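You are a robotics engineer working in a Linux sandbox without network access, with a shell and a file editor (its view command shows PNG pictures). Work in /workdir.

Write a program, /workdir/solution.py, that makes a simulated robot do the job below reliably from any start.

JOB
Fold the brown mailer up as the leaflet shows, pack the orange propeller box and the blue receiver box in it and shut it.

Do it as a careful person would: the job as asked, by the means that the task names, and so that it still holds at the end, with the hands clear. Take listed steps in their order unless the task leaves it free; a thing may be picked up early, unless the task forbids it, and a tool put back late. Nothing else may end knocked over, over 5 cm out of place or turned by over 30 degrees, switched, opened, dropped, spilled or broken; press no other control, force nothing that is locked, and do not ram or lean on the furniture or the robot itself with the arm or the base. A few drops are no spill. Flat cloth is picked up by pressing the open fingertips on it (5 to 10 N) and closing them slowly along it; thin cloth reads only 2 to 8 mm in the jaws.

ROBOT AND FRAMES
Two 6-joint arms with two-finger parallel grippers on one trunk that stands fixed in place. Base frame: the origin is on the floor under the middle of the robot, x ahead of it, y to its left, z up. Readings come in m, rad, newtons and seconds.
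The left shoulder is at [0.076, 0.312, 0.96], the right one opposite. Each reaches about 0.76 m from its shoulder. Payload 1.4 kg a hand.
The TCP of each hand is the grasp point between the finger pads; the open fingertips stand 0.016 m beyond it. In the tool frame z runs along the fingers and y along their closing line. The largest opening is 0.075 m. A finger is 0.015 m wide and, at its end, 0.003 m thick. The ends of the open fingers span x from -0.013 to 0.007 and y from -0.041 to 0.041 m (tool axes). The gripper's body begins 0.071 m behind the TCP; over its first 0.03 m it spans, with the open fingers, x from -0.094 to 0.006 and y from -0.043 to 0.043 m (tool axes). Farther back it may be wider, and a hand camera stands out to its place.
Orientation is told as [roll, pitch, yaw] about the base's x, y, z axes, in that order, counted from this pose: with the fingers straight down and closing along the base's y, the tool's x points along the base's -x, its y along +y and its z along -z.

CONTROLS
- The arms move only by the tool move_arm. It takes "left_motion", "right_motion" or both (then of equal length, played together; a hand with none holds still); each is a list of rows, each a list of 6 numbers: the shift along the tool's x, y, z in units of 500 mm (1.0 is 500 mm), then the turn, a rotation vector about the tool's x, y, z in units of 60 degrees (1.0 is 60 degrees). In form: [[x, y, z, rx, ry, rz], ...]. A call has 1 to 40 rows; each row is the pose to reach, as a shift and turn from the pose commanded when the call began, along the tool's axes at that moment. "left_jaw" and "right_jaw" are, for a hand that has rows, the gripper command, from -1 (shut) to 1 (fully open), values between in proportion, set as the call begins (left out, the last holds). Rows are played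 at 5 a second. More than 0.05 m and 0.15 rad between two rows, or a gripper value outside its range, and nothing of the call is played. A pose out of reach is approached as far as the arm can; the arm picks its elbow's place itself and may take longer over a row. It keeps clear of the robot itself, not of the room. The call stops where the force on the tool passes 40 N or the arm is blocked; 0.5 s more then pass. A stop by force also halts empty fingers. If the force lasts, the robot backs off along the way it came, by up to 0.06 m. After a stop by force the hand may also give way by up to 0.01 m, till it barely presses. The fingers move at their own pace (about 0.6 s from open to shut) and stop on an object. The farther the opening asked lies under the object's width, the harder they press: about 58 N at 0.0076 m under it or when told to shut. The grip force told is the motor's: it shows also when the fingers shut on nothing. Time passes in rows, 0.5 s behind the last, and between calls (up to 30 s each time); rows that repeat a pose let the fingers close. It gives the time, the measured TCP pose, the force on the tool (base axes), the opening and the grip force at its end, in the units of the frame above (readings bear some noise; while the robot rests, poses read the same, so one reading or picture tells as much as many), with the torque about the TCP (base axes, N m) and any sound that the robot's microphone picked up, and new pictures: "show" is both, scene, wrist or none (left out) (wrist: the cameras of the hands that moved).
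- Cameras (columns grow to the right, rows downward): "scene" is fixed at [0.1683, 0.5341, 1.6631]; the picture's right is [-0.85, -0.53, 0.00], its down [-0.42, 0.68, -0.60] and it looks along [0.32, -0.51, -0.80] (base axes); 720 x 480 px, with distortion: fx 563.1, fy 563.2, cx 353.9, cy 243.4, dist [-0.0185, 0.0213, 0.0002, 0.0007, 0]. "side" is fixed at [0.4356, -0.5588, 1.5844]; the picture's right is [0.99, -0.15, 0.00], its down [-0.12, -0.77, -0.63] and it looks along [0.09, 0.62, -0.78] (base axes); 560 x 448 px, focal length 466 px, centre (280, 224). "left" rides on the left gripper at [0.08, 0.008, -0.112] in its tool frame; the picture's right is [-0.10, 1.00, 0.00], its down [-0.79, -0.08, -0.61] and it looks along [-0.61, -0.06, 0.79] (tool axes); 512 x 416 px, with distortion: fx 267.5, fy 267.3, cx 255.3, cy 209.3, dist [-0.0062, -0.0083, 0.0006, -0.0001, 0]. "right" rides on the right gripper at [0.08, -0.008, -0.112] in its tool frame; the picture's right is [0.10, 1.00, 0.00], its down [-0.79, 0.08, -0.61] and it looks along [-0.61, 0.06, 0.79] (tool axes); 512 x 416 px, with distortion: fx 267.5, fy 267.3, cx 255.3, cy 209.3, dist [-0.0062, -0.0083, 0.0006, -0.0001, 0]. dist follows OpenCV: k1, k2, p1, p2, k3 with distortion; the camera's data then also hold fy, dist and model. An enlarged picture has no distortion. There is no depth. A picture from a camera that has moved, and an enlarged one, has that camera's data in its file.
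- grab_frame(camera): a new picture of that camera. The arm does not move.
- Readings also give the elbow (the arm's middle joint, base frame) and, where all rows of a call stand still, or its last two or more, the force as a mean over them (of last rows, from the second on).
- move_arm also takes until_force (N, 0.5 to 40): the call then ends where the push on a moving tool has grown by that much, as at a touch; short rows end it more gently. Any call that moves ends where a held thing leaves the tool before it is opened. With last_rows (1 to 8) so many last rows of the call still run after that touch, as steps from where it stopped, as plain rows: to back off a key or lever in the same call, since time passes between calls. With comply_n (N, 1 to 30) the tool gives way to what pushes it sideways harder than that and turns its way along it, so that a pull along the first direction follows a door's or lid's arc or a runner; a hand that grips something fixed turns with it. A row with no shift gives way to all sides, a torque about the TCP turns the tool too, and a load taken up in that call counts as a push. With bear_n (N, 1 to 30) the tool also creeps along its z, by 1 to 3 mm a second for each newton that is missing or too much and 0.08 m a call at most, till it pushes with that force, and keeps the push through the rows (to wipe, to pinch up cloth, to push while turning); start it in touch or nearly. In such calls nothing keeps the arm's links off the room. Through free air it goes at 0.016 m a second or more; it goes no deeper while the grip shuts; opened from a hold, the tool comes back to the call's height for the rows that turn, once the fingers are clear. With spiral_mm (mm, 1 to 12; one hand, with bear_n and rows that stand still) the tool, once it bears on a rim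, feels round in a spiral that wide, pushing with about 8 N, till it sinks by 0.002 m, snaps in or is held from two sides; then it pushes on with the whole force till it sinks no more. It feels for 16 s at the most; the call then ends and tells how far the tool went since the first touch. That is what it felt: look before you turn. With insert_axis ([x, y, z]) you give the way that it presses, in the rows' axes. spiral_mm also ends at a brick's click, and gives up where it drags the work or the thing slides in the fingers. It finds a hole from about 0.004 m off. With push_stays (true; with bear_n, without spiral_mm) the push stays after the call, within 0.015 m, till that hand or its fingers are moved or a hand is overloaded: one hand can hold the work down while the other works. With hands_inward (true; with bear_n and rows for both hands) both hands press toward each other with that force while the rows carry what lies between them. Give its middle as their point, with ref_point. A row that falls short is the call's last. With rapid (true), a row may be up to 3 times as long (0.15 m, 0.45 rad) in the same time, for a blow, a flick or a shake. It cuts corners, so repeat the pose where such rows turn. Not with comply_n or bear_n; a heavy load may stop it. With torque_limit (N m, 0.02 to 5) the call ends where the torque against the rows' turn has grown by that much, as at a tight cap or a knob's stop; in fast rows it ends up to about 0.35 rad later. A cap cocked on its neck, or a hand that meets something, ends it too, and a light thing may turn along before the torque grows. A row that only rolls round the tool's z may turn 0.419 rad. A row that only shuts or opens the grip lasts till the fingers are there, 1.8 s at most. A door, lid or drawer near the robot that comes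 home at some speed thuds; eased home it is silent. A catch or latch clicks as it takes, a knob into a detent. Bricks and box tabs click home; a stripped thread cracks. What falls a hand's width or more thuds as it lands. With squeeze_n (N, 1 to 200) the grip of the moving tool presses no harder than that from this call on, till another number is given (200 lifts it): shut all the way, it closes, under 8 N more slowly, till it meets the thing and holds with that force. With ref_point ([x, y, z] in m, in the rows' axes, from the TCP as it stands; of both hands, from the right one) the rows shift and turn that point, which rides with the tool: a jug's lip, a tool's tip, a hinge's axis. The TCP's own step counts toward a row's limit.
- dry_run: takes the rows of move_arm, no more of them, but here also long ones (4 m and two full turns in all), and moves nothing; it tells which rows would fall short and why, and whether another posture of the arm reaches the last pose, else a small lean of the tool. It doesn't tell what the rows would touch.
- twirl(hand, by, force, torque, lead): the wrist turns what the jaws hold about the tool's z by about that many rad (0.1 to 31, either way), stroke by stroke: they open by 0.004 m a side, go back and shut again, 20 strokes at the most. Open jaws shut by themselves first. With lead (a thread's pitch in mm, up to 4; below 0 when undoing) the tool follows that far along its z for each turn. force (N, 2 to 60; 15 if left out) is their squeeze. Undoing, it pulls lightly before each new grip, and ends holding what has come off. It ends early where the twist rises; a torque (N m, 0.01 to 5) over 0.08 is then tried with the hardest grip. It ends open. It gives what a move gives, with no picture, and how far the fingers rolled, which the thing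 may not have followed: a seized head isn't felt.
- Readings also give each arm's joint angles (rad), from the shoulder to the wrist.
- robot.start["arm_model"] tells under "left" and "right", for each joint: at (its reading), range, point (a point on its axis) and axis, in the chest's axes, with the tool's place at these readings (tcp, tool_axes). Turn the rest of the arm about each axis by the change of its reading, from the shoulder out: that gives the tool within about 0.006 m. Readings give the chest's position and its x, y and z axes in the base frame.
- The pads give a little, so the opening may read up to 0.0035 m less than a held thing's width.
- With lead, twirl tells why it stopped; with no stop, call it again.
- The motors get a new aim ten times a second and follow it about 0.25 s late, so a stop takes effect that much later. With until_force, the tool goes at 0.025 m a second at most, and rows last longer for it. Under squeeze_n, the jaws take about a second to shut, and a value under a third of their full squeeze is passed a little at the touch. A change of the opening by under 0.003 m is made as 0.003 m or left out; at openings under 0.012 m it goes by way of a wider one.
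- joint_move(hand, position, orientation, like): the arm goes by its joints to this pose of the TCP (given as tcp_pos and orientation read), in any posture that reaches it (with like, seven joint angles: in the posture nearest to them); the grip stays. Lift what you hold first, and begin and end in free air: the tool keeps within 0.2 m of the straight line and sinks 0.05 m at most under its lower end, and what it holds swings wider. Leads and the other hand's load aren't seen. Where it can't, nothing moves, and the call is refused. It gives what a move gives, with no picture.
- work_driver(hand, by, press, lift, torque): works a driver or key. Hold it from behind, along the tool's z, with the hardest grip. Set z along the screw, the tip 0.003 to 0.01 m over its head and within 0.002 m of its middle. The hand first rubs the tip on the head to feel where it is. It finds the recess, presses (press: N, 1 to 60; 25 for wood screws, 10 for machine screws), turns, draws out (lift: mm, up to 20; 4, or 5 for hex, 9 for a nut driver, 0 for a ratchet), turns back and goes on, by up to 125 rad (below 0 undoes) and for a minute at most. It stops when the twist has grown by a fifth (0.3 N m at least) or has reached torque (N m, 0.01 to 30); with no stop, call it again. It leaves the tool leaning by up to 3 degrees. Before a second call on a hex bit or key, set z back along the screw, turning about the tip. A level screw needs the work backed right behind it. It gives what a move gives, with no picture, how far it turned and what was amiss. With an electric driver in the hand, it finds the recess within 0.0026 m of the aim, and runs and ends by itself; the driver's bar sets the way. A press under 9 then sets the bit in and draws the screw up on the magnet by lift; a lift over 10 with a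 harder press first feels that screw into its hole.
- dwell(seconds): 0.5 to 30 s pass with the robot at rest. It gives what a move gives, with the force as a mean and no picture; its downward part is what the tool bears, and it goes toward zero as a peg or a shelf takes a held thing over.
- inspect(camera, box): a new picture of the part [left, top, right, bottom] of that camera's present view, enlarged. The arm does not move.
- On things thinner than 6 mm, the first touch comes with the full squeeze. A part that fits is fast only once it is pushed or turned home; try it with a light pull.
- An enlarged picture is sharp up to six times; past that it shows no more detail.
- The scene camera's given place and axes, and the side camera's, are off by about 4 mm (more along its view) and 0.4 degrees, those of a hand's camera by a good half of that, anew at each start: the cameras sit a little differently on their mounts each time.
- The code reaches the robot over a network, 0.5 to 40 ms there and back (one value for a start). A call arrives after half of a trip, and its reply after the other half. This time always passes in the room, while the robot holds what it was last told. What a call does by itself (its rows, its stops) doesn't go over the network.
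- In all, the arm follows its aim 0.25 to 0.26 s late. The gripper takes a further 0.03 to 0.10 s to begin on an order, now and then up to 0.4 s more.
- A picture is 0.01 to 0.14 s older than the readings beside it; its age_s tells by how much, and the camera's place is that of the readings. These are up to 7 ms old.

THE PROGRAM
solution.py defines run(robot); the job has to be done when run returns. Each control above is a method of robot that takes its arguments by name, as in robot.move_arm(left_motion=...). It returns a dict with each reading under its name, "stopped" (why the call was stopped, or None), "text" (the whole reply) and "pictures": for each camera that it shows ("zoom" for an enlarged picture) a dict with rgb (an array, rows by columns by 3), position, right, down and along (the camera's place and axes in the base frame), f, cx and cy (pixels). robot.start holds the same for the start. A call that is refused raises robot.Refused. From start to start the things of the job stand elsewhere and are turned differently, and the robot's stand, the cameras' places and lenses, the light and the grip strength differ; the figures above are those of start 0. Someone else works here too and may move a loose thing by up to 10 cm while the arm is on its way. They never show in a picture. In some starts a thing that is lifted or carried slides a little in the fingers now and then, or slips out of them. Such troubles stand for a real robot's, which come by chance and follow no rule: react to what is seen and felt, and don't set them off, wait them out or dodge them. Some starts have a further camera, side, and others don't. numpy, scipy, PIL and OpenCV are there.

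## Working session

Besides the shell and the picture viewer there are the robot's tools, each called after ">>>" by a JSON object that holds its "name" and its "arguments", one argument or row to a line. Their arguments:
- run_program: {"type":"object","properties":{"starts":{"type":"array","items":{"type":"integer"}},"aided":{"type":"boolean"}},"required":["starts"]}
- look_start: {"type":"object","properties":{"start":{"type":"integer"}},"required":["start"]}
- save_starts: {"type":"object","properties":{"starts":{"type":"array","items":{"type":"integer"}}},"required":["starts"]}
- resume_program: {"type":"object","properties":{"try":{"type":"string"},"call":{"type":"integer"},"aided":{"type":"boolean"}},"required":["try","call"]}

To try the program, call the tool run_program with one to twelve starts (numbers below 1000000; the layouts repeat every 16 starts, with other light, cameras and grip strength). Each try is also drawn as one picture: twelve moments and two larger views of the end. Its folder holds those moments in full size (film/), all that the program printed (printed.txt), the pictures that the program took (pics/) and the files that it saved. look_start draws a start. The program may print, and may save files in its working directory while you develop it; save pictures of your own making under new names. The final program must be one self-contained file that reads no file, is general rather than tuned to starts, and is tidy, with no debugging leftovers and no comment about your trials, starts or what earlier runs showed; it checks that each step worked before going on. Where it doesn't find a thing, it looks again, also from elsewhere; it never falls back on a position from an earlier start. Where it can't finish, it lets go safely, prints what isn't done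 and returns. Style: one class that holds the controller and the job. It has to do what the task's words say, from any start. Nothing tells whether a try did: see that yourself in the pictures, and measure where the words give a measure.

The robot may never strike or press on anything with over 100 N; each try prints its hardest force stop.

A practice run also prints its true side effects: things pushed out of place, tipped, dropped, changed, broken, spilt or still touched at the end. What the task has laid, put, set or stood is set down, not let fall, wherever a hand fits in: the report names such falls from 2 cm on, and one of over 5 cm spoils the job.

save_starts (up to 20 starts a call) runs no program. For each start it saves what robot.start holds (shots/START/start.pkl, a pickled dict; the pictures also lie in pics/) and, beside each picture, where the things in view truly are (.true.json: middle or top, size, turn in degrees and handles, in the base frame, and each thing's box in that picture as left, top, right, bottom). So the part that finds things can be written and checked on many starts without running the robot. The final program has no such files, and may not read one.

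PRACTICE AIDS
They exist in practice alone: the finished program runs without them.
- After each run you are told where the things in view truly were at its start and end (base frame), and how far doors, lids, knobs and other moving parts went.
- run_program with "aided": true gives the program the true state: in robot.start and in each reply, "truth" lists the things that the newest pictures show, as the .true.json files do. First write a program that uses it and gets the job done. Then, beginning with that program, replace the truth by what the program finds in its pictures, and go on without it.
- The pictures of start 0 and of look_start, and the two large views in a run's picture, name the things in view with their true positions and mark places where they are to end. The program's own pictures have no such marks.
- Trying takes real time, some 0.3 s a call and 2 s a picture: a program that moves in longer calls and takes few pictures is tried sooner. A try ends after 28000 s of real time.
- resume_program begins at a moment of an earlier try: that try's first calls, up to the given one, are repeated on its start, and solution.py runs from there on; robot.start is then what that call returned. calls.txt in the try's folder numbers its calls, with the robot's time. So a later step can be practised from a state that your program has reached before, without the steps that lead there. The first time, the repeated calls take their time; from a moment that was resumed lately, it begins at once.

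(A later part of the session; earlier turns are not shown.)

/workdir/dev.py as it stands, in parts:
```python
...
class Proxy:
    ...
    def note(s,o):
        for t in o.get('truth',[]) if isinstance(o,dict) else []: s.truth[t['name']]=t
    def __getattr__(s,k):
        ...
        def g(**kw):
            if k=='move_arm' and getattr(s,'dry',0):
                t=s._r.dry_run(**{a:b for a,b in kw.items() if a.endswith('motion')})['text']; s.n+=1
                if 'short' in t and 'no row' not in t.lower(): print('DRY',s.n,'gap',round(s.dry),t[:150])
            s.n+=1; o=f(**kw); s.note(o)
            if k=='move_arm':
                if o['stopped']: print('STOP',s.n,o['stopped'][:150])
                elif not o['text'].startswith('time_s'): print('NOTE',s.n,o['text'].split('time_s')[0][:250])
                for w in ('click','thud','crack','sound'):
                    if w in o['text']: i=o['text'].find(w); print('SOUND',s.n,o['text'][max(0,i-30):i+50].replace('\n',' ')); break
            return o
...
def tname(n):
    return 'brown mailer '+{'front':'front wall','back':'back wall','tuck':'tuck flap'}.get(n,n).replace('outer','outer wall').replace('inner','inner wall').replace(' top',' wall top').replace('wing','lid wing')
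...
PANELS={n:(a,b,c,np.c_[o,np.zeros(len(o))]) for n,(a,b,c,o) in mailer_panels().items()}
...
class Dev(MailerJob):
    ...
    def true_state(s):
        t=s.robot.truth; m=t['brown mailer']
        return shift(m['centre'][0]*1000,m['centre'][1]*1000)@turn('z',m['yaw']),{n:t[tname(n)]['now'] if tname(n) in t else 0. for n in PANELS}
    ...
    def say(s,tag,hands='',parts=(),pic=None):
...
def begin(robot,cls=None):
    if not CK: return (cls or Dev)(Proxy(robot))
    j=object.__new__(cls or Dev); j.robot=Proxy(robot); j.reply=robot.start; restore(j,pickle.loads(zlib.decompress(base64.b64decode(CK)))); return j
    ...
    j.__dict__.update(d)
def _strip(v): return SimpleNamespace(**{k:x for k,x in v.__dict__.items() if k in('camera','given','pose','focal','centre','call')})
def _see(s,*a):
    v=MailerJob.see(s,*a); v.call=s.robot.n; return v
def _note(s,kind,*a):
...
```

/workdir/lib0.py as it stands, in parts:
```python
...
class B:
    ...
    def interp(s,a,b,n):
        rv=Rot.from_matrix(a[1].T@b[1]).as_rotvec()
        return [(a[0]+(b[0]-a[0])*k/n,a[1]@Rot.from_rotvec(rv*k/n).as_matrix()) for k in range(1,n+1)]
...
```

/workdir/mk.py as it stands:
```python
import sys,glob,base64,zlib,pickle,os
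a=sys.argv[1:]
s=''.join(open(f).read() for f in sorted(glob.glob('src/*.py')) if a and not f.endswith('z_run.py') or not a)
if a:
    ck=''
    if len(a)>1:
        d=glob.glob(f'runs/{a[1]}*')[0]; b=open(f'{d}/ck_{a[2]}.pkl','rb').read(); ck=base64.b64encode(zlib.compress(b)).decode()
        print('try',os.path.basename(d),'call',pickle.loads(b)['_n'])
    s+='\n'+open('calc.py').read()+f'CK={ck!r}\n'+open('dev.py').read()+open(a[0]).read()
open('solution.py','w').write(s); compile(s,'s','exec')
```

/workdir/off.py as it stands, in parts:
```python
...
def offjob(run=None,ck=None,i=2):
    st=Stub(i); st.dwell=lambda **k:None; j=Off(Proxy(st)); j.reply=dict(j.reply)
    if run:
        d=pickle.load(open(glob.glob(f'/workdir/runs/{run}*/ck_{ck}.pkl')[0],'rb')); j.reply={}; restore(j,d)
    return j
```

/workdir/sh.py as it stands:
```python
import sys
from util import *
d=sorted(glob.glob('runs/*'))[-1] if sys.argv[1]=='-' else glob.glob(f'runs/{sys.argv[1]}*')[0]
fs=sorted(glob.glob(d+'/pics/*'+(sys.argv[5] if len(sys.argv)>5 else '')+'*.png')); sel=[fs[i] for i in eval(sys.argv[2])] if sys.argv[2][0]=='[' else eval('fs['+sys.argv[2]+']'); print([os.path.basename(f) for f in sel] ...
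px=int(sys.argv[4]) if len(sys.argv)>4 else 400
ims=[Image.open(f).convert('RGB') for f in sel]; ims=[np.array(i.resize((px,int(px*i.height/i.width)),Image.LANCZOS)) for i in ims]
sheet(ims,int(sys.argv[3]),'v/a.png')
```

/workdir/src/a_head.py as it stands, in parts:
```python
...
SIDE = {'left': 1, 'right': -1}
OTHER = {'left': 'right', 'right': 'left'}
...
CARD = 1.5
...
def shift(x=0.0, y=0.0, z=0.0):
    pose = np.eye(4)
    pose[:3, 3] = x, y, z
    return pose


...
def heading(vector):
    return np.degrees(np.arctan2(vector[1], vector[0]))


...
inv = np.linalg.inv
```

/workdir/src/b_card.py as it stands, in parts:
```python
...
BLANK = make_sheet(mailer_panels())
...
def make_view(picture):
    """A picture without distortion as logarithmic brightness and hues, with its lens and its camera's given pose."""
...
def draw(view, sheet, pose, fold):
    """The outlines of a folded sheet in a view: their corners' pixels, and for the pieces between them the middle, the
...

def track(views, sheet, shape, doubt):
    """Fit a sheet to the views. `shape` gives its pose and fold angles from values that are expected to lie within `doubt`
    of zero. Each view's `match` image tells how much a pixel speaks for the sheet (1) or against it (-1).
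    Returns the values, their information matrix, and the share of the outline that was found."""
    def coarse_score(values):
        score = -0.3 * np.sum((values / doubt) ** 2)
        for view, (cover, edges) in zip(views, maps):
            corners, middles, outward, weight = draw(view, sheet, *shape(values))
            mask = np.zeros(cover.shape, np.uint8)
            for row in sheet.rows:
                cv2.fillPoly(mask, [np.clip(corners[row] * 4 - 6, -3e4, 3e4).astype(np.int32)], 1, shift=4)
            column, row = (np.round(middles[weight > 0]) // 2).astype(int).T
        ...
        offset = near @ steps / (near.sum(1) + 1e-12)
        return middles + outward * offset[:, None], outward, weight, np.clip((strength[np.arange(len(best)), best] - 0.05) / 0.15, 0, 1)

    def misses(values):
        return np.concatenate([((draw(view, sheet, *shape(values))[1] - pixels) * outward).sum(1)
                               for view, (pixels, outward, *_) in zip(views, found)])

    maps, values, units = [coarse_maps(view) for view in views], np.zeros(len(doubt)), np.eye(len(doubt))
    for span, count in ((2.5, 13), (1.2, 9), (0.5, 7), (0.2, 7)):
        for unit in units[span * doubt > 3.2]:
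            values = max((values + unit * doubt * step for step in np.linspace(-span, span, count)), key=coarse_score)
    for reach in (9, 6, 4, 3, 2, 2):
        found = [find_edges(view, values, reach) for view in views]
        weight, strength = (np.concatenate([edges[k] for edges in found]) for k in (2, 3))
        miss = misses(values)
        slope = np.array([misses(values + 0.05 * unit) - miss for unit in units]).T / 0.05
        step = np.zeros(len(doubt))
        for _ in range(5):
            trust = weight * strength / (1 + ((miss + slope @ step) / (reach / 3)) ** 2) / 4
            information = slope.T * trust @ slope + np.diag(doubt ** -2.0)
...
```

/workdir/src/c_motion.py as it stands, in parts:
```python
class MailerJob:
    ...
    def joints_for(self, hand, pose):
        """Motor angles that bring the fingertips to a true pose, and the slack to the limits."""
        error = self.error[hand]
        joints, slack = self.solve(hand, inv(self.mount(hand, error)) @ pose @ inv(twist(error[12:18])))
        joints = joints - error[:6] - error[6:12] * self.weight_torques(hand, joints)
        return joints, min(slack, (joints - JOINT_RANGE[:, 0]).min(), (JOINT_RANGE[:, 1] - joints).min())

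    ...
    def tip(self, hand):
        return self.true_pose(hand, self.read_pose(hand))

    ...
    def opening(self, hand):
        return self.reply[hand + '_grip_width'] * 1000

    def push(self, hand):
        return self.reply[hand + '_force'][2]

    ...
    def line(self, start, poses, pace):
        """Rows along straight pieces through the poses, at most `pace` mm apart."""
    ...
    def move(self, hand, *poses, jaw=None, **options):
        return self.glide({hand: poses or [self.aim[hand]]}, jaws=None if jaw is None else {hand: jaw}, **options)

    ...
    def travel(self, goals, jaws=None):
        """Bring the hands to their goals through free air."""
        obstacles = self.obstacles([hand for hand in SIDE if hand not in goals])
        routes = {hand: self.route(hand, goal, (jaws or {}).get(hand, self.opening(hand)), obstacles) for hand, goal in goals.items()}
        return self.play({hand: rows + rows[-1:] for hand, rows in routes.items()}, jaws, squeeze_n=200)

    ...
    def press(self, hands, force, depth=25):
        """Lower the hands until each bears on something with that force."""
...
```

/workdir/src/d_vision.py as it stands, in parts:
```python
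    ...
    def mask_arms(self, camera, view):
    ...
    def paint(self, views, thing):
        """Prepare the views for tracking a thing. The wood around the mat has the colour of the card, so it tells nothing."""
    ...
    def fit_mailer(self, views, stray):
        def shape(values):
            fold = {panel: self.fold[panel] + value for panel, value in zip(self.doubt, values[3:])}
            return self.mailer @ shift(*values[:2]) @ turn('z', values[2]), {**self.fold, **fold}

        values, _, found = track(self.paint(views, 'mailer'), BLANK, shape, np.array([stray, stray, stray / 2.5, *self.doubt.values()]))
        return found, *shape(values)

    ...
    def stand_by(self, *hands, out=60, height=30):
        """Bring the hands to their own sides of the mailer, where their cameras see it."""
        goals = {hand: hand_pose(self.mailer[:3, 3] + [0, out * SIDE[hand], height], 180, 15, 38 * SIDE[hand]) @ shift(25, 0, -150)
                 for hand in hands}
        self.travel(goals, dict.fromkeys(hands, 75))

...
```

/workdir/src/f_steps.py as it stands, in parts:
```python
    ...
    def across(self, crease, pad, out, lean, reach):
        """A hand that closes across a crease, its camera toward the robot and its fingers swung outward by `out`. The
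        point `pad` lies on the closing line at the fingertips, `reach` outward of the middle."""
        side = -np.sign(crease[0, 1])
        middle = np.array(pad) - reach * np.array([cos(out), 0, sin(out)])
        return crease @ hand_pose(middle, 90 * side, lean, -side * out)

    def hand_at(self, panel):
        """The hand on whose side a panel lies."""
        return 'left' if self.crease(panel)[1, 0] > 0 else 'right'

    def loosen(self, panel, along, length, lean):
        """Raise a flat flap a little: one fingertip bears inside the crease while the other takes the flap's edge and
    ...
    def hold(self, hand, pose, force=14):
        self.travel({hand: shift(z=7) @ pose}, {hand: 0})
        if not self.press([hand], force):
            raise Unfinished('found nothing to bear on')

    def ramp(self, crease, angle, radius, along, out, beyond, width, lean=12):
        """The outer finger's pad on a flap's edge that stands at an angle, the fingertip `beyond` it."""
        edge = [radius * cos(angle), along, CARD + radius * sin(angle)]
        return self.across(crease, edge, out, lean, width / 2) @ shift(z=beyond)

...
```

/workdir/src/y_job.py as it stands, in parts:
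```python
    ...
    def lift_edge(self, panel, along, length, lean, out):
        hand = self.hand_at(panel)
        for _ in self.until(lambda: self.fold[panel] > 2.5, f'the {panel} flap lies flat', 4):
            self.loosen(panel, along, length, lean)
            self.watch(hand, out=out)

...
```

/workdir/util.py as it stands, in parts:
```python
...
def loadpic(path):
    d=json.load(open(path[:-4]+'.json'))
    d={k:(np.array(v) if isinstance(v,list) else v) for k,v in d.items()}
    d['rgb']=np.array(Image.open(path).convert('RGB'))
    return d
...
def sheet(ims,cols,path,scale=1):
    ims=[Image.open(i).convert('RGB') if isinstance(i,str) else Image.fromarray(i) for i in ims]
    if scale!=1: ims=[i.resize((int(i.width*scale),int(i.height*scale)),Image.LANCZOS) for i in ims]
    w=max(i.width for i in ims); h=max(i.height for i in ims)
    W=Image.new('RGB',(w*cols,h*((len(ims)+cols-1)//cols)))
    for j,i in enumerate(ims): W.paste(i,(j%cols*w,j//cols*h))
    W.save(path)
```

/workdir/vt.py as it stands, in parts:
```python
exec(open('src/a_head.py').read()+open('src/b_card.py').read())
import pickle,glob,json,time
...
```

>>> {"name": "run_program", "arguments": {
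  "starts": [2,3],
  "aided": true
}}

```text
start 2: the program ran to its end; ended at 373 s after 207 calls; force stops 0; side effects: none; picture: runs/067_start2/film.png
truly, at the start (base frame, m): brown mailer middle [0.392, -0.06, 0.741], turned -84.0 degrees; orange propeller box middle [0.579, 0.179, 0.748], turned 143.0 degrees; brown mailer inside top [0.396, -0.06, 0.742], turned -84.0 degrees; blue receiver box middle [0.53, -0.328, 0.748], turned -76.0 degrees; arm middle [0.406, 0.555, 0.763], turned -140.0 degrees; gold thumb nut middle [0.459, 0.546, 0.768], turned -90.0 degrees; top deck middle [0.459, 0.6, 0.766], turned -90.0 degrees; carbon bottom plate middle [0.459, 0.6, 0.754], turned -90.0 degrees; scrap tray middle [0.469, 0.345, 0.755], turned -90.0 degrees; arm middle [0.512, 0.555, 0.763], turned -40.0 degrees; arm middle [0.406, 0.645, 0.763], turned 140.0 degrees; gold thumb nut middle [0.459, 0.654, 0.768], turned -90.0 degrees; quadcopter motor middle [0.334, -0.57, 0.754], turned 30.0 degrees; quadcopter motor middle [0.334, -0.635, 0.754], turned -50.0 degrees; yellow flight battery middle [0.409, -0.565, 0.75], turned -78.0 degrees; arm middle [0.512, 0.645, 0.763], turned 40.0 degrees
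truly, at the end (base frame, m): brown mailer middle [0.401, -0.199, 0.741], turned -6.0 degrees; orange propeller box middle [0.579, 0.179, 0.748], turned 143.0 degrees; brown mailer inside top [0.401, -0.195, 0.742], turned -6.0 degrees; blue receiver box middle [0.373, -0.375, 0.748], turned 179.0 degrees; brown mailer left lid wing middle [0.319, -0.031, 0.741], turned to 0.0 degrees (shut 90.0, open 0.0); brown mailer front wall middle [0.393, -0.277, 0.744], turned to 6.3 degrees (shut 90.0, open 0.0); brown mailer left front ear middle [0.288, -0.265, 0.744], turned to 0.1 degrees (shut 90.0, open 0.0); brown mailer left back ear middle [0.304, -0.111, 0.741], turned to 0.2 degrees (shut 90.0, open 0.0); brown mailer lid middle [0.417, -0.042, 0.741], turned to -0.0 degrees (shut 90.0, open 0.0); brown mailer tuck flap middle [0.424, 0.033, 0.741], turned to 0.2 degrees (shut 90.0, open 0.0); brown mailer back wall middle [0.409, -0.12, 0.741], turned to 0.0 degrees (shut 90.0, open 0.0); brown mailer left outer wall middle [0.287, -0.187, 0.741], turned to 0.0 degrees (shut 90.0, open 0.0); brown mailer right front ear middle [0.498, -0.287, 0.744], turned to 0.0 degrees (shut 90.0, open 0.0); brown mailer left wall top middle [0.256, -0.184, 0.741], turned to -0.0 degrees (shut 90.0, open 0.0); brown mailer left inner wall middle [0.226, -0.181, 0.741], turned to -0.0 degrees (shut 90.0, open 0.0); brown mailer right lid wing middle [0.515, -0.051, 0.741], turned to 0.1 degrees (shut 90.0, open 0.0)
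truly, parts that move: brown mailer right inner wall turns from 90 (shut) to 0 (open) degrees: -0 at the start, -0 to 0.1 on the way, 0.1 at the end; brown mailer right front ear turns from 90 (shut) to 0 (open) degrees: -0 at the start, -0 to 0.1 on the way, 0 at the end; brown mailer right wall top turns from 90 (shut) to 0 (open) degrees: -0 at the start, -0.1 to -0 on the way, -0 at the end; brown mailer right outer wall turns from 90 (shut) to 0 (open) degrees: -0 at the start, -0 to 0.2 on the way, 0.2 at the end; brown mailer left inner wall turns from 90 (shut) to 0 (open) degrees: -0 at the start, -0 to -0 on the way, -0 at the end; brown mailer right back ear turns from 90 (shut) to 0 (open) degrees: 0 at the start, 0 to 0.2 on the way, 0.2 at the end; brown mailer left wall top turns from 90 (shut) to 0 (open) degrees: -0 at the start, -0 to -0 on the way, -0 at the end; brown mailer left back ear turns from 90 (shut) to 0 (open) degrees: 0 at the start, 0 to 0.2 on the way, 0.2 at the end
sc79 si71 si76 le71 le78 le77 le73 le76 le73 le72 le74 le72 le70 le75 ri73 ri70 ri65 ri69 ri71 ri70 ri64 ri68 ri68 ri68 ri67
59 box orange 0.49 0.40 [-1.6  2. ] -1
64 box blue 0.58 0.56 [-2.9  0.2] 1
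67 box blue 0.60 0.37 [-2.1 -1. ] 2
79 box blue 0.30 0.39 [-1.3  0.4] 1
84 look eici 0.55 [-0.4 -1.7] 0 
94 look eici 0.61 [-1.2 -0.9] 0 
104 look eici 0.61 [-1.   0.4] 0 
CK prepare 104 t 198.3
126 look ici 0.55 [-0.7  0.3] 0 
151 look eici 0.57 [-1.3 -0.4] 0 {'left front ear': -9}
179 look eici 0.57 [-2.2  0.3] 1 
207 look eici 0.56 [-2.1  0.2] 0 
UNFINISHED the front wall is not up
{'front': 6}

start 3: the program ran to its end; ended at 585 s after 325 calls; force stops 0; side effects: spares mailer is still touched; spares mailer front is still touched; picture: runs/067_start3/film.png
truly, at the start (base frame, m): brown mailer middle [0.299, 0.006, 0.741], turned -110.0 degrees; orange propeller box middle [0.519, 0.227, 0.748], turned 118.0 degrees; brown mailer inside top [0.302, 0.005, 0.742], turned -110.0 degrees; blue receiver box middle [0.321, -0.282, 0.748], turned 29.0 degrees; scrap tray middle [0.369, 0.495, 0.755], turned -90.0 degrees; gold thumb nut middle [0.359, 0.696, 0.768], turned -90.0 degrees; arm middle [0.305, 0.705, 0.763], turned -140.0 degrees; brown mailer right back ear middle [0.336, -0.119, 0.741], turned to 0.0 degrees (shut 90.0, open 0.0); brown mailer right outer wall middle [0.26, -0.102, 0.741], turned to -0.0 degrees (shut 90.0, open 0.0); brown mailer right wall top middle [0.25, -0.131, 0.741], turned to -0.0 degrees (shut 90.0, open 0.0); arm middle [0.412, 0.705, 0.763], turned -40.0 degrees; brown mailer right inner wall middle [0.24, -0.159, 0.741], turned to -0.0 degrees (shut 90.0, open 0.0); brown mailer right lid wing middle [0.415, -0.14, 0.741], turned to 0.0 degrees (shut 90.0, open 0.0); brown mailer back wall middle [0.374, -0.021, 0.741], turned to -0.0 degrees (shut 90.0, open 0.0); top deck middle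 [0.359, 0.75, 0.766], turned -90.0 degrees; brown mailer right front ear middle [0.19, -0.067, 0.741], turned to -0.0 degrees (shut 90.0, open 0.0)
truly, at the end (base frame, m): brown mailer middle [0.41, 0.049, 0.741], turned -91.0 degrees; orange propeller box middle [0.5, 0.326, 0.748], turned 120.0 degrees; brown mailer inside top [0.414, 0.049, 0.742], turned -91.0 degrees; blue receiver box middle [0.321, -0.282, 0.748], turned 29.0 degrees; brown mailer front wall middle [0.356, 0.05, 0.769], turned to 83.4 degrees (shut 90.0, open 0.0); brown mailer right front ear middle [0.349, -0.054, 0.767], turned to -14.4 degrees (shut 90.0, open 0.0); brown mailer right outer wall middle [0.408, -0.065, 0.741], turned to 0.1 degrees (shut 90.0, open 0.0); brown mailer back wall middle [0.489, 0.048, 0.746], turned to 10.0 degrees (shut 90.0, open 0.0); brown mailer right wall top middle [0.407, -0.096, 0.741], turned to -1.1 degrees (shut 90.0, open 0.0); brown mailer left front ear middle [0.353, 0.155, 0.767], turned to -14.4 degrees (shut 90.0, open 0.0); brown mailer right back ear middle [0.486, -0.058, 0.746], turned to 0.1 degrees (shut 90.0, open 0.0); brown mailer left outer wall middle [0.412, 0.164, 0.741], turned to 0.1 degrees (shut 90.0, open 0.0); brown mailer right inner wall middle [0.407, -0.126, 0.745], turned to 10.0 degrees (shut 90.0, open 0.0); brown mailer left inner wall middle [0.414, 0.224, 0.745], turned to 9.6 degrees (shut 90.0, open 0.0); brown mailer left back ear middle [0.49, 0.153, 0.746], turned to -0.3 degrees (shut 90.0, open 0.0); brown mailer left wall top middle [0.413, 0.195, 0.741], turned to -1.2 degrees (shut 90.0, open 0.0)
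truly, parts that move: brown mailer right back ear turns from 90 (shut) to 0 (open) degrees: 0 at the start, 0 to 0.1 on the way, 0.1 at the end; brown mailer right outer wall turns from 90 (shut) to 0 (open) degrees: -0 at the start, -0.6 to 0.4 on the way, 0.1 at the end; brown mailer right wall top turns from 90 (shut) to 0 (open) degrees: -0 at the start, -2.4 to 12.3 on the way, -1.1 at the end; brown mailer right inner wall turns from 90 (shut) to 0 (open) degrees: -0 at the start, -0.6 to 33.7 on the way, 10 at the end; brown mailer right lid wing turns from 90 (shut) to 0 (open) degrees: 0 at the start, 0 to 0.2 on the way, 0.2 at the end; brown mailer back wall turns from 90 (shut) to 0 (open) degrees: -0 at the start, -0.1 to 101 on the way, 10 at the end; brown mailer right front ear turns from 90 (shut) to 0 (open) degrees: -0 at the start, -30.6 to 0.1 on the way, -14.4 at the end; brown mailer left inner wall turns from 90 (shut) to 0 (open) degrees: -0 at the start, -1 to 35.2 on the way, 9.6 at the end
sc80 si75 si75 sc79 sc79 le74 le74 le66 le74 le68 le74 le68 le73 le76 le77 le69 ri65 ri63 ri67 ri69 ri71 ri64 ri69 ri69 ri69 ri69 ri69
61 box orange 0.64 0.47 [ 0.5 -3.7] 0
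66 box blue 0.49 0.48 [-0.  -1.8] -1
76 box orange 0.58 0.47 [-0.3 -3.6] 1
81 look eici 0.69 [1.4 0.4] 0 
91 look eici 0.63 [0.2 1.3] 0 
101 look eici 0.64 [-0.2  1.3] 0 
111 look eici 0.68 [-0.3  1.8] 0 
CK prepare 111 t 204.8
134 look eci 0.71 [-0.7  0.8] 0 
157 look eici 0.64 [-0.3  0.8] 0 {'right front ear': -5}
161 look ici 0.70 [-0.2  0.8] 0 
184 look ici 0.70 [-0.6  1.1] 0 {'right front ear': -5}
WARN 210 ['right'] {'gap': 999.0, 'shelf': 67.32, 'slack': -0.02}
WARN 212 ['right'] {'gap': 999.0, 'shelf': 69.55, 'slack': -0.01}
219 look eici 0.45 [-1.   1.2] 0 {'back': 33, 'lid': -53, 'tuck': 21, 'left back ear': -5, 'left wing': -6, 'right back ear': -15, 'right wing': -8}
231 look eici 0.46 [1.  1.7] 0 {'back': 34, 'lid': -54, 'tuck': 21, 'left back ear': -5, 'left wing': -8, 'right back ear': -15, 'right wing': -11}
243 look eici 0.46 [1.9 0.3] 0 {'back': 33, 'lid': -53, 'tuck': 20, 'left back ear': -7, 'left wing': -11, 'right back ear': -14, 'right wing': -11}
CK raise_walls 243 t 437.9
266 look eci 0.48 [1.2 0.7] 0 {'back': 33, 'lid': -52, 'tuck': 20, 'left back ear': -8, 'left wing': -11, 'right back ear': -11, 'right wing': -11}
289 look ici 0.49 [2.2 0.4] 0 {'back': 33, 'lid': -52, 'tuck': 20, 'left back ear': -6, 'left wing': -12, 'right back ear': -12, 'right wing': -11}
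301 look eci 0.45 [1.5 0.5] 0 {'back': 33, 'lid': -52, 'tuck': 19, 'left back ear': -8, 'left wing': -12, 'right back ear': -11, 'right wing': -11}
309 look eci 0.47 [ 2.2 -0.1] 0 {'back': 33, 'lid': -52, 'tuck': 20, 'left back ear': -14, 'left wing': -11, 'right back ear': -8, 'right wing': -11}
317 look eci 0.47 [ 1.9 -0.1] 0 {'back': 35, 'lid': -55, 'tuck': 21, 'left back ear': -16, 'left wing': -10, 'right back ear': -7, 'right wing': -11}
325 look eci 0.48 [1.2 0.5] 0 {'back': 35, 'lid': -55, 'tuck': 22, 'left back ear': -11, 'left wing': -10, 'right back ear': -6, 'right wing': -12}
UNFINISHED the left back ear is not in
{'front': 83, 'back': 10, 'lid': 28, 'tuck': 9, 'Lfront ear': -14, 'Linner': 10, 'Rfront ear': -14, 'Rinner': 10}
```

```bash
cd /workdir; cat >> dev.py <<'E'
def _press(s,hands,force,depth=25):
    r=MailerJob.press(s,hands,force,depth)
    if getattr(s,'PZ',0):
        for h in hands: print(s.robot.n,'press',h[0],force,r,'z %.1f aim %.1f F %.0f w %.1f'%(s.tip(h)[2,3],s.aim[h][2,3],s.push(h),s.opening(h)))
    return r
Dev.press=_press
E
cat > x3.py <<'E'
def run(robot):
    j=begin(robot); j.PZ=1; j.VERB=1
    j.stand_by(*SIDE,out=90); j.lift_edge('front',-25,57.2,15,90)
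    hand, crease = j.hand_at('front'), j.crease('front')
    j.hold(OTHER[hand], j.across(crease, [-87, 0, CARD], 32, 12, 0))
    def pose(angle, radius):
        return j.ramp(crease, angle, radius, -22, np.interp(angle, [16, 50, 140], [-24, -28, -26]), np.interp(angle, [10, 50, 90, 140], [8, 10, 10, 6]), 24)
    j.travel({hand: pose(8, 70)}, {hand: 24})
    Z=((0,-105,5),50)
    j.say('start',hand[0],['front'],Z)
    for a,r in ((10,57),(18,53),(26,53),(34,53)):
        j.move(hand,pose(a,r),pace=8); j.say(a,hand[0],['front'],Z)
E
python mk.py x3.py 067_start2 prepare
```

```text
try 067_start2 call 104
```

>>> {"name": "resume_program", "arguments": {
  "try": "067_start2",
  "call": 104,
  "aided": true
}}

```text
start 2: the program ran to its end; ended at 248 s after 43 calls; force stops 0; side effects: spares mailer is still touched; spares mailer front is still touched; picture: runs/068_start2/film.png
truly, at the start (base frame, m): brown mailer middle [0.392, -0.06, 0.741], turned -84.0 degrees; orange propeller box middle [0.579, 0.179, 0.748], turned 143.0 degrees; brown mailer inside top [0.396, -0.06, 0.742], turned -84.0 degrees; blue receiver box middle [0.53, -0.328, 0.748], turned -76.0 degrees; arm middle [0.406, 0.555, 0.763], turned -140.0 degrees; gold thumb nut middle [0.459, 0.546, 0.768], turned -90.0 degrees; top deck middle [0.459, 0.6, 0.766], turned -90.0 degrees; carbon bottom plate middle [0.459, 0.6, 0.754], turned -90.0 degrees; scrap tray middle [0.469, 0.345, 0.755], turned -90.0 degrees; arm middle [0.512, 0.555, 0.763], turned -40.0 degrees; arm middle [0.406, 0.645, 0.763], turned 140.0 degrees; gold thumb nut middle [0.459, 0.654, 0.768], turned -90.0 degrees; quadcopter motor middle [0.334, -0.57, 0.754], turned 30.0 degrees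; quadcopter motor middle [0.334, -0.635, 0.754], turned -50.0 degrees; yellow flight battery middle [0.409, -0.565, 0.75], turned -78.0 degrees; arm middle [0.512, 0.645, 0.763], turned 40.0 degrees
truly, at the end (base frame, m): brown mailer middle [0.397, -0.175, 0.741], turned -5.0 degrees; orange propeller box middle [0.579, 0.179, 0.748], turned 143.0 degrees; brown mailer inside top [0.397, -0.171, 0.742], turned -5.0 degrees; blue receiver box middle [0.373, -0.375, 0.748], turned 179.0 degrees; brown mailer front wall middle [0.39, -0.252, 0.752], turned to 22.3 degrees (shut 90.0, open 0.0); brown mailer back wall middle [0.404, -0.096, 0.741], turned to 0.0 degrees (shut 90.0, open 0.0); brown mailer left front ear middle [0.285, -0.241, 0.751], turned to 0.1 degrees (shut 90.0, open 0.0); brown mailer right back ear middle [0.509, -0.107, 0.741], turned to 0.1 degrees (shut 90.0, open 0.0); brown mailer left back ear middle [0.299, -0.088, 0.741], turned to 0.2 degrees (shut 90.0, open 0.0); brown mailer lid middle [0.411, -0.018, 0.741], turned to -0.0 degrees (shut 90.0, open 0.0); brown mailer right outer wall middle [0.511, -0.186, 0.741], turned to 0.0 degrees (shut 90.0, open 0.0); brown mailer left outer wall middle [0.283, -0.165, 0.741], turned to 0.0 degrees (shut 90.0, open 0.0); brown mailer right front ear middle [0.495, -0.26, 0.751], turned to 0.0 degrees (shut 90.0, open 0.0); brown mailer right lid wing middle [0.509, -0.026, 0.741], turned to 0.1 degrees (shut 90.0, open 0.0); brown mailer right wall top middle [0.541, -0.189, 0.741], turned to -0.0 degrees (shut 90.0, open 0.0); brown mailer left lid wing middle [0.313, -0.008, 0.741], turned to 0.0 degrees (shut 90.0, open 0.0)
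truly, parts that move: brown mailer right inner wall turns from 90 (shut) to 0 (open) degrees: -0 at the start, -0 to 0.1 on the way, 0.1 at the end; brown mailer right front ear turns from 90 (shut) to 0 (open) degrees: -0 at the start, -0 to 0.1 on the way, 0 at the end; brown mailer right wall top turns from 90 (shut) to 0 (open) degrees: -0 at the start, -0.1 to -0 on the way, -0 at the end; brown mailer right outer wall turns from 90 (shut) to 0 (open) degrees: -0 at the start, -0 to 0.1 on the way, 0 at the end; brown mailer left inner wall turns from 90 (shut) to 0 (open) degrees: -0 at the start, -0 to -0 on the way, -0 at the end; brown mailer right back ear turns from 90 (shut) to 0 (open) degrees: 0 at the start, 0 to 0.1 on the way, 0.1 at the end; brown mailer left wall top turns from 90 (shut) to 0 (open) degrees: -0 at the start, -0 to -0 on the way, -0 at the end; brown mailer left back ear turns from 90 (shut) to 0 (open) degrees: 0 at the start, 0 to 0.2 on the way, 0.2 at the end
109 press r 15 True z 3.0 aim -0.0 F 15 w 74.9
111 press r 25 True z 2.1 aim -3.0 F 25 w 63.5
127 look ici 0.54 [-0.8  0.3] 0 
136 press l 14 True z 1.4 aim -11.2 F 13 w 0.0
139 start r [ -18.3 -106.6    9.5] e [ 2.  -0.4  0.5] F [-1.  0.  1.] w 24.3 [9.5] [ 3. -6.] 0 0
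141 10 r [ -19.3 -103.3    8. ] e [  1.  -10.3  -1.2] F [ 1. -7. 11.] w 24.7 [9.5] [ 3. -6.] 0 0
143 18 r [-20.2 -99.4  11. ] e [  0.1 -12.3  -4.3] F [ 1. -5.  0.] w 24.7 [11.6] [ 3. -6.] 0 0
145 26 r [-20.3 -98.   16.5] e [ -0.1 -13.9  -5.6] F [-2. -6.  1.] w 24.7 [17.2] [ 3. -6.] 0 0
147 34 r [-20.  -95.9  21.4] e [  0.1 -15.7  -7. ] F [-0. -6.  0.] w 25.1 [22.3] [ 3. -6.] 0 0
```

```bash
cd /workdir; python sh.py 068 "-5:" 5 300 zoom; cp v/a.png v/b.png; python - <<'E'
from util import *
fs=sorted(glob.glob('runs/067_start2/film/*')); print(fs)
E
sed -n 125,152p runs/067_start2/calls.txt | cut -c1-150
```

```text
['165_zoom.png', '167_zoom.png', '169_zoom.png', '171_zoom.png', '173_zoom.png']
['runs/067_start2/film/00_0s.png', 'runs/067_start2/film/01_17s.png', 'runs/067_start2/film/02_46s.png', 'runs/067_start2/film/03_72s.png', 'runs/067_start2/film/04_95s.png', 'runs/067_start2/film/05_119s.png', 'runs/067_start2/film/06_149s.png', 'runs/067_start2/film/07_170s.png', 'runs/067_start2/film/08_204s.png', 'runs/067_start2/film/09_241s.png', 'runs/067_start2/film/10_319s.png', 'runs/067_start2/film/11_373s.png']
125 229.0 s inspect
126 229.1 s inspect
127 233.9 s move_arm
128 234.7 s move_arm
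129 235.4 s move_arm
130 236.2 s move_arm
131 236.9 s move_arm
132 237.6 s move_arm
133 238.3 s move_arm
134 239.1 s move_arm
135 239.8 s move_arm
136 240.5 s move_arm
137 241.3 s move_arm
138 244.7 s move_arm
139 244.7 s dry_run
140 252.4 s move_arm
141 265.0 s dwell
142 265.0 s dry_run
143 268.0 s move_arm
144 269.3 s move_arm
145 270.4 s move_arm
146 270.5 s dry_run
147 274.6 s move_arm
148 274.7 s grab_frame
149 274.7 s grab_frame
150 274.8 s inspect
151 274.8 s inspect
152 277.3 s move_arm
```

View /workdir/v/b.png

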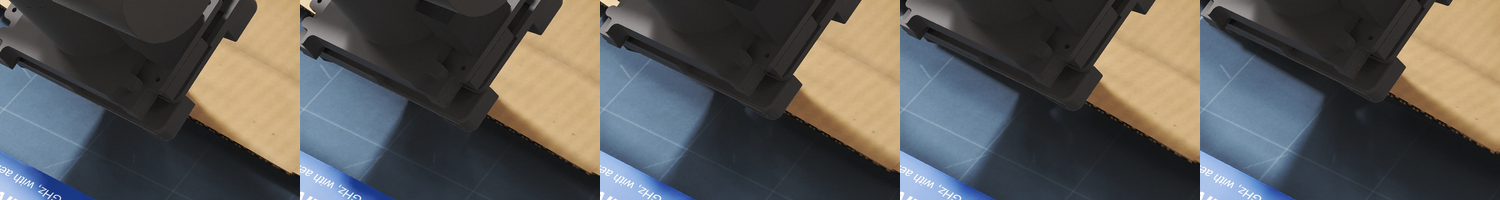

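```bash
cd /workdir; cat > x3.py <<'E'
def run(robot):
    j=begin(robot); j.PZ=1; j.VERB=1; j.CAM='side'
    j.stand_by(*SIDE,out=90); j.lift_edge('front',-25,57.2,15,90)
    hand, crease = j.hand_at('front'), j.crease('front')
    j.hold(OTHER[hand], j.across(crease, [-87, 0, CARD], 32, 12, 0))
    def pose(angle, radius):
        return j.ramp(crease, angle, radius, -22, np.interp(angle, [16, 50, 140], [-24, -28, -26]), np.interp(angle, [10, 50, 90, 140], [8, 10, 10, 6]), 24)
    j.travel({hand: pose(8, 70)}, {hand: 24})
    Z=((0,-85,25),80)
    j.say('start','lr',['front'],Z)
    j.move(hand, pose(10, 57), *[pose(angle, 53) for angle in range(18, 43, 4)], pace=8, rest=0); j.say(42,hand[0],['front'],Z)
    for a in range(46,143,16):
        j.move(hand,*[pose(a+k,53) for k in (0,4,8,12)],pace=8,rest=0); j.say(a+12,hand[0],['front'],Z)
E
python mk.py x3.py 067_start2 prepare
```

```text
try 067_start2 call 104
```

>>> {"name": "resume_program", "arguments": {
  "try": "067_start2",
  "call": 104,
  "aided": true
}}

```text
start 2: the program ran to its end; ended at 256 s after 54 calls; force stops 0; side effects: spares mailer is still touched; spares mailer front is still touched; picture: runs/069_start2/film.png
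truly, at the start (base frame, m): brown mailer middle [0.392, -0.06, 0.741], turned -84.0 degrees; orange propeller box middle [0.579, 0.179, 0.748], turned 143.0 degrees; brown mailer inside top [0.396, -0.06, 0.742], turned -84.0 degrees; blue receiver box middle [0.53, -0.328, 0.748], turned -76.0 degrees; arm middle [0.406, 0.555, 0.763], turned -140.0 degrees; gold thumb nut middle [0.459, 0.546, 0.768], turned -90.0 degrees; top deck middle [0.459, 0.6, 0.766], turned -90.0 degrees; carbon bottom plate middle [0.459, 0.6, 0.754], turned -90.0 degrees; scrap tray middle [0.469, 0.345, 0.755], turned -90.0 degrees; arm middle [0.512, 0.555, 0.763], turned -40.0 degrees; arm middle [0.406, 0.645, 0.763], turned 140.0 degrees; gold thumb nut middle [0.459, 0.654, 0.768], turned -90.0 degrees; quadcopter motor middle [0.334, -0.57, 0.754], turned 30.0 degrees; quadcopter motor middle [0.334, -0.635, 0.754], turned -50.0 degrees; yellow flight battery middle [0.409, -0.565, 0.75], turned -78.0 degrees; arm middle [0.512, 0.645, 0.763], turned 40.0 degrees
truly, at the end (base frame, m): brown mailer middle [0.397, -0.178, 0.741], turned -5.0 degrees; orange propeller box middle [0.579, 0.179, 0.748], turned 143.0 degrees; brown mailer inside top [0.398, -0.174, 0.742], turned -5.0 degrees; blue receiver box middle [0.373, -0.375, 0.748], turned 179.0 degrees; brown mailer back wall middle [0.404, -0.099, 0.741], turned to 0.1 degrees (shut 90.0, open 0.0); brown mailer front wall middle [0.395, -0.202, 0.749], turned to 162.7 degrees (shut 90.0, open 0.0); brown mailer left front ear middle [0.304, -0.201, 0.769], turned to -71.5 degrees (shut 90.0, open 0.0); brown mailer left outer wall middle [0.283, -0.167, 0.741], turned to 0.0 degrees (shut 90.0, open 0.0); brown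 mailer right back ear middle [0.509, -0.11, 0.741], turned to 0.1 degrees (shut 90.0, open 0.0); brown mailer right front ear middle [0.484, -0.218, 0.769], turned to -71.5 degrees (shut 90.0, open 0.0); brown mailer left back ear middle [0.299, -0.091, 0.741], turned to 0.1 degrees (shut 90.0, open 0.0); brown mailer lid middle [0.412, -0.021, 0.741], turned to -0.1 degrees (shut 90.0, open 0.0); brown mailer right outer wall middle [0.511, -0.188, 0.741], turned to 0.0 degrees (shut 90.0, open 0.0); brown mailer left wall top middle [0.252, -0.164, 0.741], turned to -0.0 degrees (shut 90.0, open 0.0); brown mailer right lid wing middle [0.51, -0.028, 0.741], turned to 0.1 degrees (shut 90.0, open 0.0); brown mailer right wall top middle [0.542, -0.191, 0.741], turned to -0.0 degrees (shut 90.0, open 0.0)
truly, parts that move: brown mailer left lid wing turns from 90 (shut) to 0 (open) degrees: 0 at the start, 0 to 0 on the way, 0 at the end; brown mailer lid turns from 90 (shut) to 0 (open) degrees: 0 at the start, -0.1 to 0 on the way, -0.1 at the end; brown mailer left back ear turns from 90 (shut) to 0 (open) degrees: 0.1 at the start, 0.1 to 0.1 on the way, 0.1 at the end; brown mailer front wall turns from 90 (shut) to 0 (open) degrees: -0 at the start, -0 to 162.7 on the way, 162.7 at the end; brown mailer left front ear turns from 90 (shut) to 0 (open) degrees: 0.1 at the start, -71.5 to 0.1 on the way, -71.5 at the end; brown mailer back wall turns from 90 (shut) to 0 (open) degrees: -0 at the start, -0 to 0.8 on the way, 0.1 at the end; brown mailer tuck flap turns from 90 (shut) to 0 (open) degrees: 0.2 at the start, 0.2 to 0.2 on the way, 0.2 at the end; brown mailer left outer wall turns from 90 (shut) to 0 (open) degrees: 0 at the start, 0 to 0.1 on the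 way, 0 at the end
109 press r 15 True z 3.0 aim -0.2 F 18 w 74.9
111 press r 25 True z 2.1 aim -2.9 F 26 w 66.5
126 look ici 0.56 [-0.5 -0.4] 0 
137 press l 14 True z 1.0 aim -13.2 F 12 w 0.0
140 start l [ 2.5 28.7  1. ] e [ 2.5 -7.3 14.2] F [-1.  4. 12.] w 0.0 r [ -18.  -105.9    9.6] e [2.3 0.3 0.6] F [-1. -1.  3.] w 24.3 [-0.0] [ 3. -7.] 0 0
142 42 r [-18.  -99.   24.3] e [  2.  -23.6  -9.8] F [ 0. -9.  1.] w 25.1 [18.3] [ 3. -7.] 0 0
144 58 r [-17.7 -90.3  32.4] e [  2.2 -26.4 -11. ] F [-0. -9.  3.] w 25.1 [33.7] [ 3. -7.] 0 0
146 74 r [-18.7 -61.2  43.7] e [  1.2 -10.8  -5.6] F [ 2. -4. -1.] w 24.7 [69.9] [ 3. -7.] 0 0
148 90 r [-18.8 -43.9  47.7] e [ 1.1 -8.  -3.5] F [ 1. -2. -1.] w 24.7 [96.3] [ 3. -7.] 0 1
150 106 r [-19.8 -27.8  48. ] e [ 0.4 -6.  -2.2] F [-1. -2.  1.] w 24.3 [118.4] [ 3. -7.] 0 0
152 122 r [-20.8 -14.6  43. ] e [-0.3 -5.6 -2.3] F [-1. -2.  1.] w 24.3 [135.1] [ 3. -7.] 0 0
155 138 r [-19.   -7.2  34.6] e [ 1.7 -9.  -2.3] F [-2. -7.  8.] w 24.7 [147.3] [ 3. -7.] 0 0
158 154 r [-14.1  -1.4  23. ] e [  6.7 -11.4  -1.7] F [ 1. -6.  8.] w 24.7 [162.7] [ 3. -7.] 0 0
```

```bash
cd /workdir; python sh.py - "-9:" 5 300 zoom
```

```text
['166_zoom.png', '168_zoom.png', '170_zoom.png', '172_zoom.png', '174_zoom.png', '176_zoom.png', '179_zoom.png', '182_zoom.png', '185_zoom.png']
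```

View /workdir/v/a.png

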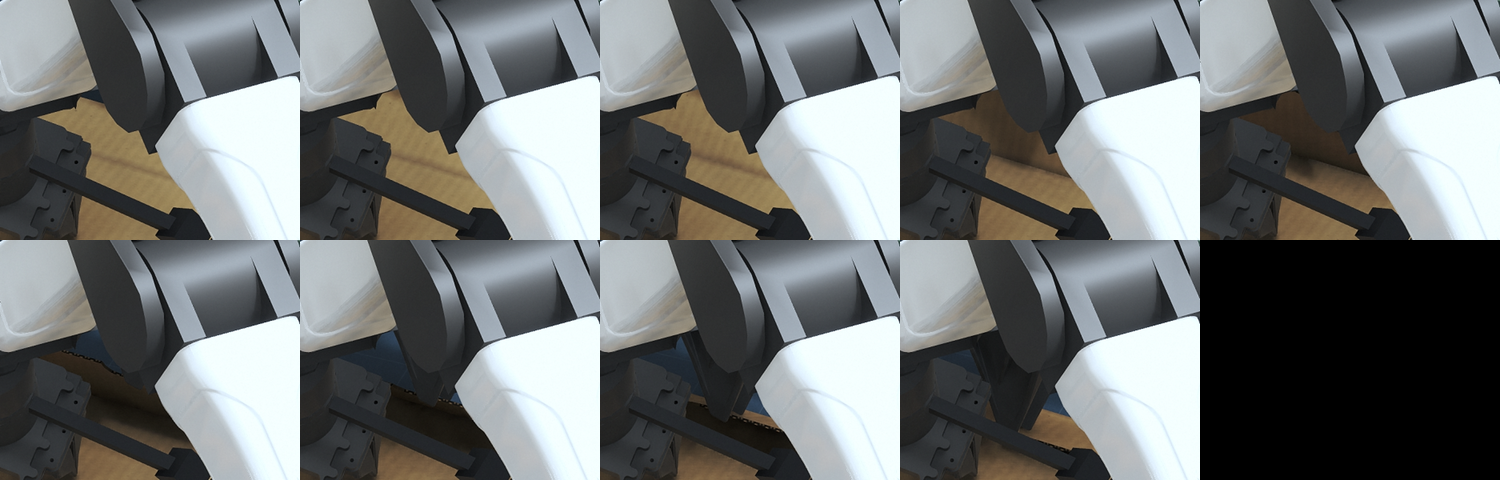

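```bash
cd /workdir; python - <<'E'
import pickle,glob
exec(open('off.py').read())
for r in ('067_start3','067_start2'):
  for f in sorted(glob.glob(f'runs/{r}/look_*.pkl'),key=lambda f:int(f.split('_')[-1][:-4]))[3:9]:
    t=pickle.load(open(f,'rb'))['truth']; m=t['brown mailer']
    print(f[-12:],m['centre'][:2],m['yaw'],{n.replace('left ','L').replace('right ','R'):round(t[tname(n)]['now']) for n in PANELS if tname(n) in t and abs(t[tname(n)]['now'])>.5})
E
cat > t.py <<'E'
exec(open('off.py').read())
class Q(Off):
    def play(s,paths,jaws=None,**o):
        for h in paths:
            s.lo=min(s.lo,min(s.joints_for(h,p)[1] for p in paths[h][::2])); s.aim[h]=paths[h][-1]
        return True
    def travel(s,goals,jaws=None): return s.play({h:[g] for h,g in goals.items()})
for x in (350,385,420):
    out=[]
    for y in (-160,-130,-100,-70,-40,0,40):
        j=offjob(); j.__class__=Q; j.mailer=shift(x,y); r=[]
        for f in (j.fold_front,j.fold_back,lambda:j.loosen('tuck',0,52.8,15)):
            j.lo=9; f(); r.append('%.2f'%j.lo)
        out.append(f'{y}:'+'/'.join(r))
    print(x,*out)
E
python t.py
```

```text
look_111.pkl [0.349, 0.116] -178.0 {}
look_134.pkl [0.349, 0.118] -178.0 {'front': 7}
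look_157.pkl [0.351, 0.125] -178.0 {'front': 90, 'Lfront ear': -15, 'Rfront ear': -15}
look_161.pkl [0.351, 0.125] -178.0 {'front': 90, 'Lfront ear': -15, 'Rfront ear': -15}
look_184.pkl [0.351, 0.122] -178.0 {'front': 90, 'tuck': 11, 'Lfront ear': -15, 'Rfront ear': -15}
look_219.pkl [0.349, 0.159] -178.0 {'front': 88, 'back': 43, 'lid': 26, 'tuck': 9, 'Lfront ear': -15, 'Rfront ear': -15}
look_126.pkl [0.395, -0.171] -5.0 {'front': 9}
look_151.pkl [0.396, -0.178] -5.0 {'front': 7}
look_179.pkl [0.399, -0.19] -6.0 {'front': 6}
look_207.pkl [0.401, -0.199] -6.0 {'front': 6}
350 -160:0.65/-0.48/0.28 -130:0.64/-0.09/0.40 -100:0.63/0.27/0.51 -70:0.63/0.41/0.61 -40:0.65/0.50/0.71 0:0.70/0.57/0.72 40:0.76/0.54/0.69
385 -160:0.80/-0.79/0.22 -130:0.79/-0.39/0.35 -100:0.78/-0.03/0.47 -70:0.79/0.31/0.58 -40:0.80/0.43/0.69 0:0.85/0.53/0.82 40:0.91/0.53/0.84
420 -160:0.97/-1.12/0.12 -130:0.95/-0.73/0.29 -100:0.95/-0.37/0.42 -70:0.95/-0.03/0.54 -40:0.97/0.28/0.65 0:1.01/0.45/0.78 40:1.07/0.50/0.86
```

```bash
cd /workdir; ls runs/067_start3/pics | grep png | tr '\n' ' ' | cut -c1-1500; python - <<'E'
import pickle,glob
from types import SimpleNamespace
d=pickle.load(open('/workdir/runs/067_start3/look_219.pkl','rb')); print([(v.camera,v.call) for v in d['views']])
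E
```

```text
000_left.png 000_right.png 000_scene.png 000_side.png 002_scene.png 003_right.png 004_left.png 005_side.png 009_left.png 010_zoom.png 011_zoom.png 013_left.png 016_left.png 019_left.png 021_left.png 024_left.png 025_zoom.png 027_left.png 028_zoom.png 031_left.png 033_left.png 034_zoom.png 037_left.png 039_left.png 043_right.png 046_right.png 048_right.png 051_right.png 053_right.png 056_right.png 058_right.png 061_right.png 063_right.png 066_right.png 068_right.png 071_scene.png 072_right.png 073_left.png 074_side.png 076_scene.png 077_right.png 078_left.png 079_side.png 088_scene.png 089_right.png 090_left.png 091_side.png 093_left.png 094_right.png 095_zoom.png 096_zoom.png 105_left.png 106_right.png 107_zoom.png 108_zoom.png 117_left.png 118_right.png 119_zoom.png 120_zoom.png 129_left.png 130_right.png 131_zoom.png 132_zoom.png 156_left.png 157_zoom.png 158_zoom.png 180_left.png 181_right.png 182_zoom.png 183_zoom.png 185_right.png 186_zoom.png 187_zoom.png 210_right.png 211_zoom.png 212_zoom.png 248_left.png 249_right.png 250_zoom.png 251_zoom.png 261_left.png 262_right.png 263_zoom.png 264_zoom.png 274_left.png 275_right.png 276_zoom.png 277_zoom.png 300_left.png 301_zoom.png 302_zoom.png 324_right.png 325_zoom.png 326_zoom.png 336_left.png 337_zoom.png 338_zoom.png 345_left.png 346_zoom.png 347_zoom.png 354_left.png 355_zoom.png 356_zoom.png 363_left.png 364_zoom.png 365_zoom.png 
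[('left', 216), ('right', 217), ('scene', 218), ('side', 219)]
```

```bash
cd /workdir; python - <<'E'
def sub(f,a,b):
    s=open(f).read(); assert s.count(a)==1,(f,a,s.count(a)); open(f,'w').write(s.replace(a,b))
sub('dev.py',"            s.n+=1; o=f(**kw); s.note(o)\n","            s.n+=1; o=f(**kw); s.note(o)\n            if k in('inspect','grab_frame'): s.pic=o['pictures']['zoom' if k=='inspect' else kw['camera']]\n")
sub('dev.py',"v.call=s.robot.n; return v","v.call=s.robot.n; p=s.robot.pic; v.pic={**p,'rgb':cv2.imencode('.jpg',p['rgb'],[cv2.IMWRITE_JPEG_QUALITY,94,cv2.IMWRITE_JPEG_SAMPLING_FACTOR,cv2.IMWRITE_JPEG_SAMPLING_FACTOR_444])[1]}; return v")
sub('dev.py',"'centre','call')})","'centre','call','pic')})")
B='src/b_card.py'; V='src/d_vision.py'
sub(B,"def track(views, sheet, shape, doubt):","def track(views, sheet, shape, doubt, pairs=()):")
sub(B,"""    of zero. Each view's `match` image tells how much a pixel speaks for the sheet (1) or against it (-1).
""","""    of zero; `pairs` of them are also tried against each other. Each view's `match` image tells how much a pixel speaks
    for the sheet (1) or against it (-1).
""")
sub(B,"""    for span, count in ((2.5, 13), (1.2, 9), (0.5, 7), (0.2, 7)):
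        for unit in units[span * doubt > 3.2]:
            values = max((values + unit * doubt * step for step in np.linspace(-span, span, count)), key=coarse_score)
""","""    ways = [*(units * doubt), *((units[a] - units[b]) * min(doubt[a], doubt[b]) for a, b in pairs)]
    for span, count in ((2.5, 13), (1.2, 9), (0.5, 7), (0.2, 7)):
        for way in ways:
            if span * way.max() > 3.2:
                values = max((values + way * step for step in np.linspace(-span, span, count)), key=coarse_score)
""")
sub(V,"""        values, _, found = track(self.paint(views, 'mailer'), BLANK, shape, np.array([stray, stray, stray / 2.5, *self.doubt.values()]))
""","""        index = {panel: 3 + number for number, panel in enumerate(self.doubt)}
        pairs = [(index[BLANK.parents[panel]], index[panel]) for panel in index
                 if BLANK.parents[panel] in index and not panel.endswith(('ear', 'wing'))]
        doubt = np.array([stray, stray, stray / 2.5, *self.doubt.values()])
        values, _, found = track(self.paint(views, 'mailer'), BLANK, shape, doubt, pairs)
""")
E
cat > rp.py <<'E'
exec(open('off.py').read())
from util import loadpic,sheet as csheet
import time,json
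def looks(run): return sorted(glob.glob(f'runs/{run}*/look_*.pkl'),key=lambda f:(f.split('/')[1],int(f.split('_')[-1][:-4])))
def load(f,ids=None):
    d=pickle.load(open(f,'rb')); j=object.__new__(Dev); j.__dict__.update(d['state']); j.robot=SimpleNamespace(truth=d['truth'],n=0); views=[]
    for k,v in enumerate(d['views']):
        if ids: p=loadpic(glob.glob(f.rsplit('/',1)[0]+f'/pics/{ids+k:03d}_*.png')[0])
        else: p={**v.pic,'rgb':cv2.imdecode(v.pic['rgb'],1)}
        w=j.mask_arms(v.camera,make_view(p)); w.rgb=p['rgb']; views.append(w)
    return j,views,d['stray']
def errs(j,pose,fold,lim=3.5):
    M,f=j.true_state(); D=inv(M)@pose
    return D[:2,3],round(heading(D[:,0])),{n.replace('left ','L').replace('right ','R'):(round(fold[n]),round(f[n])) for n in f if abs(fold[n]-f[n])>lim}
def show(views,pose,fold,sheet=BLANK,px=700,path='v/a.png'):
    ims=[]
    for v in views:
        im=(v.rgb*(.55+.45*v.free[...,None])).astype(np.uint8); c,m,o,w=draw(v,sheet,pose,fold)
        for i in np.nonzero(w>0)[0]: cv2.line(im,*[tuple((c[k]*16).astype(int).tolist()) for k in (i,sheet.following[i])],(255,0,0),1,cv2.LINE_AA,4)
        ims.append(cv2.resize(im,None,fx=px/max(im.shape),fy=px/max(im.shape),interpolation=cv2.INTER_AREA))
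    csheet(ims,min(len(ims),1400//px),path)
E
cat > t.py <<'E'
exec(open('rp.py').read())
for dd in (12,20,30):
    j,views,stray=load('runs/067_start3/look_219.pkl',248)
    for n in ('back','lid','tuck'): j.doubt[n]=dd
    t=time.time(); found,pose,fold=j.fit_mailer(views,20); print(dd,'%.2f'%found,*errs(j,pose,fold),round(time.time()-t,1))
show(views,pose,fold,px=460)
E
python t.py
```

```text
12 0.45 [-1.   1.2] 0 {'back': (76, 43), 'lid': (-27, 26), 'tuck': (30, 9), 'Lback ear': (-7, 0), 'Lwing': (-6, 0), 'Rback ear': (-4, 0), 'Rwing': (-7, 0)} 2.1
20 0.57 [-1.   1.1] 0 {} 2.1
30 0.57 [-1.  1.] 0 {} 2.2
```

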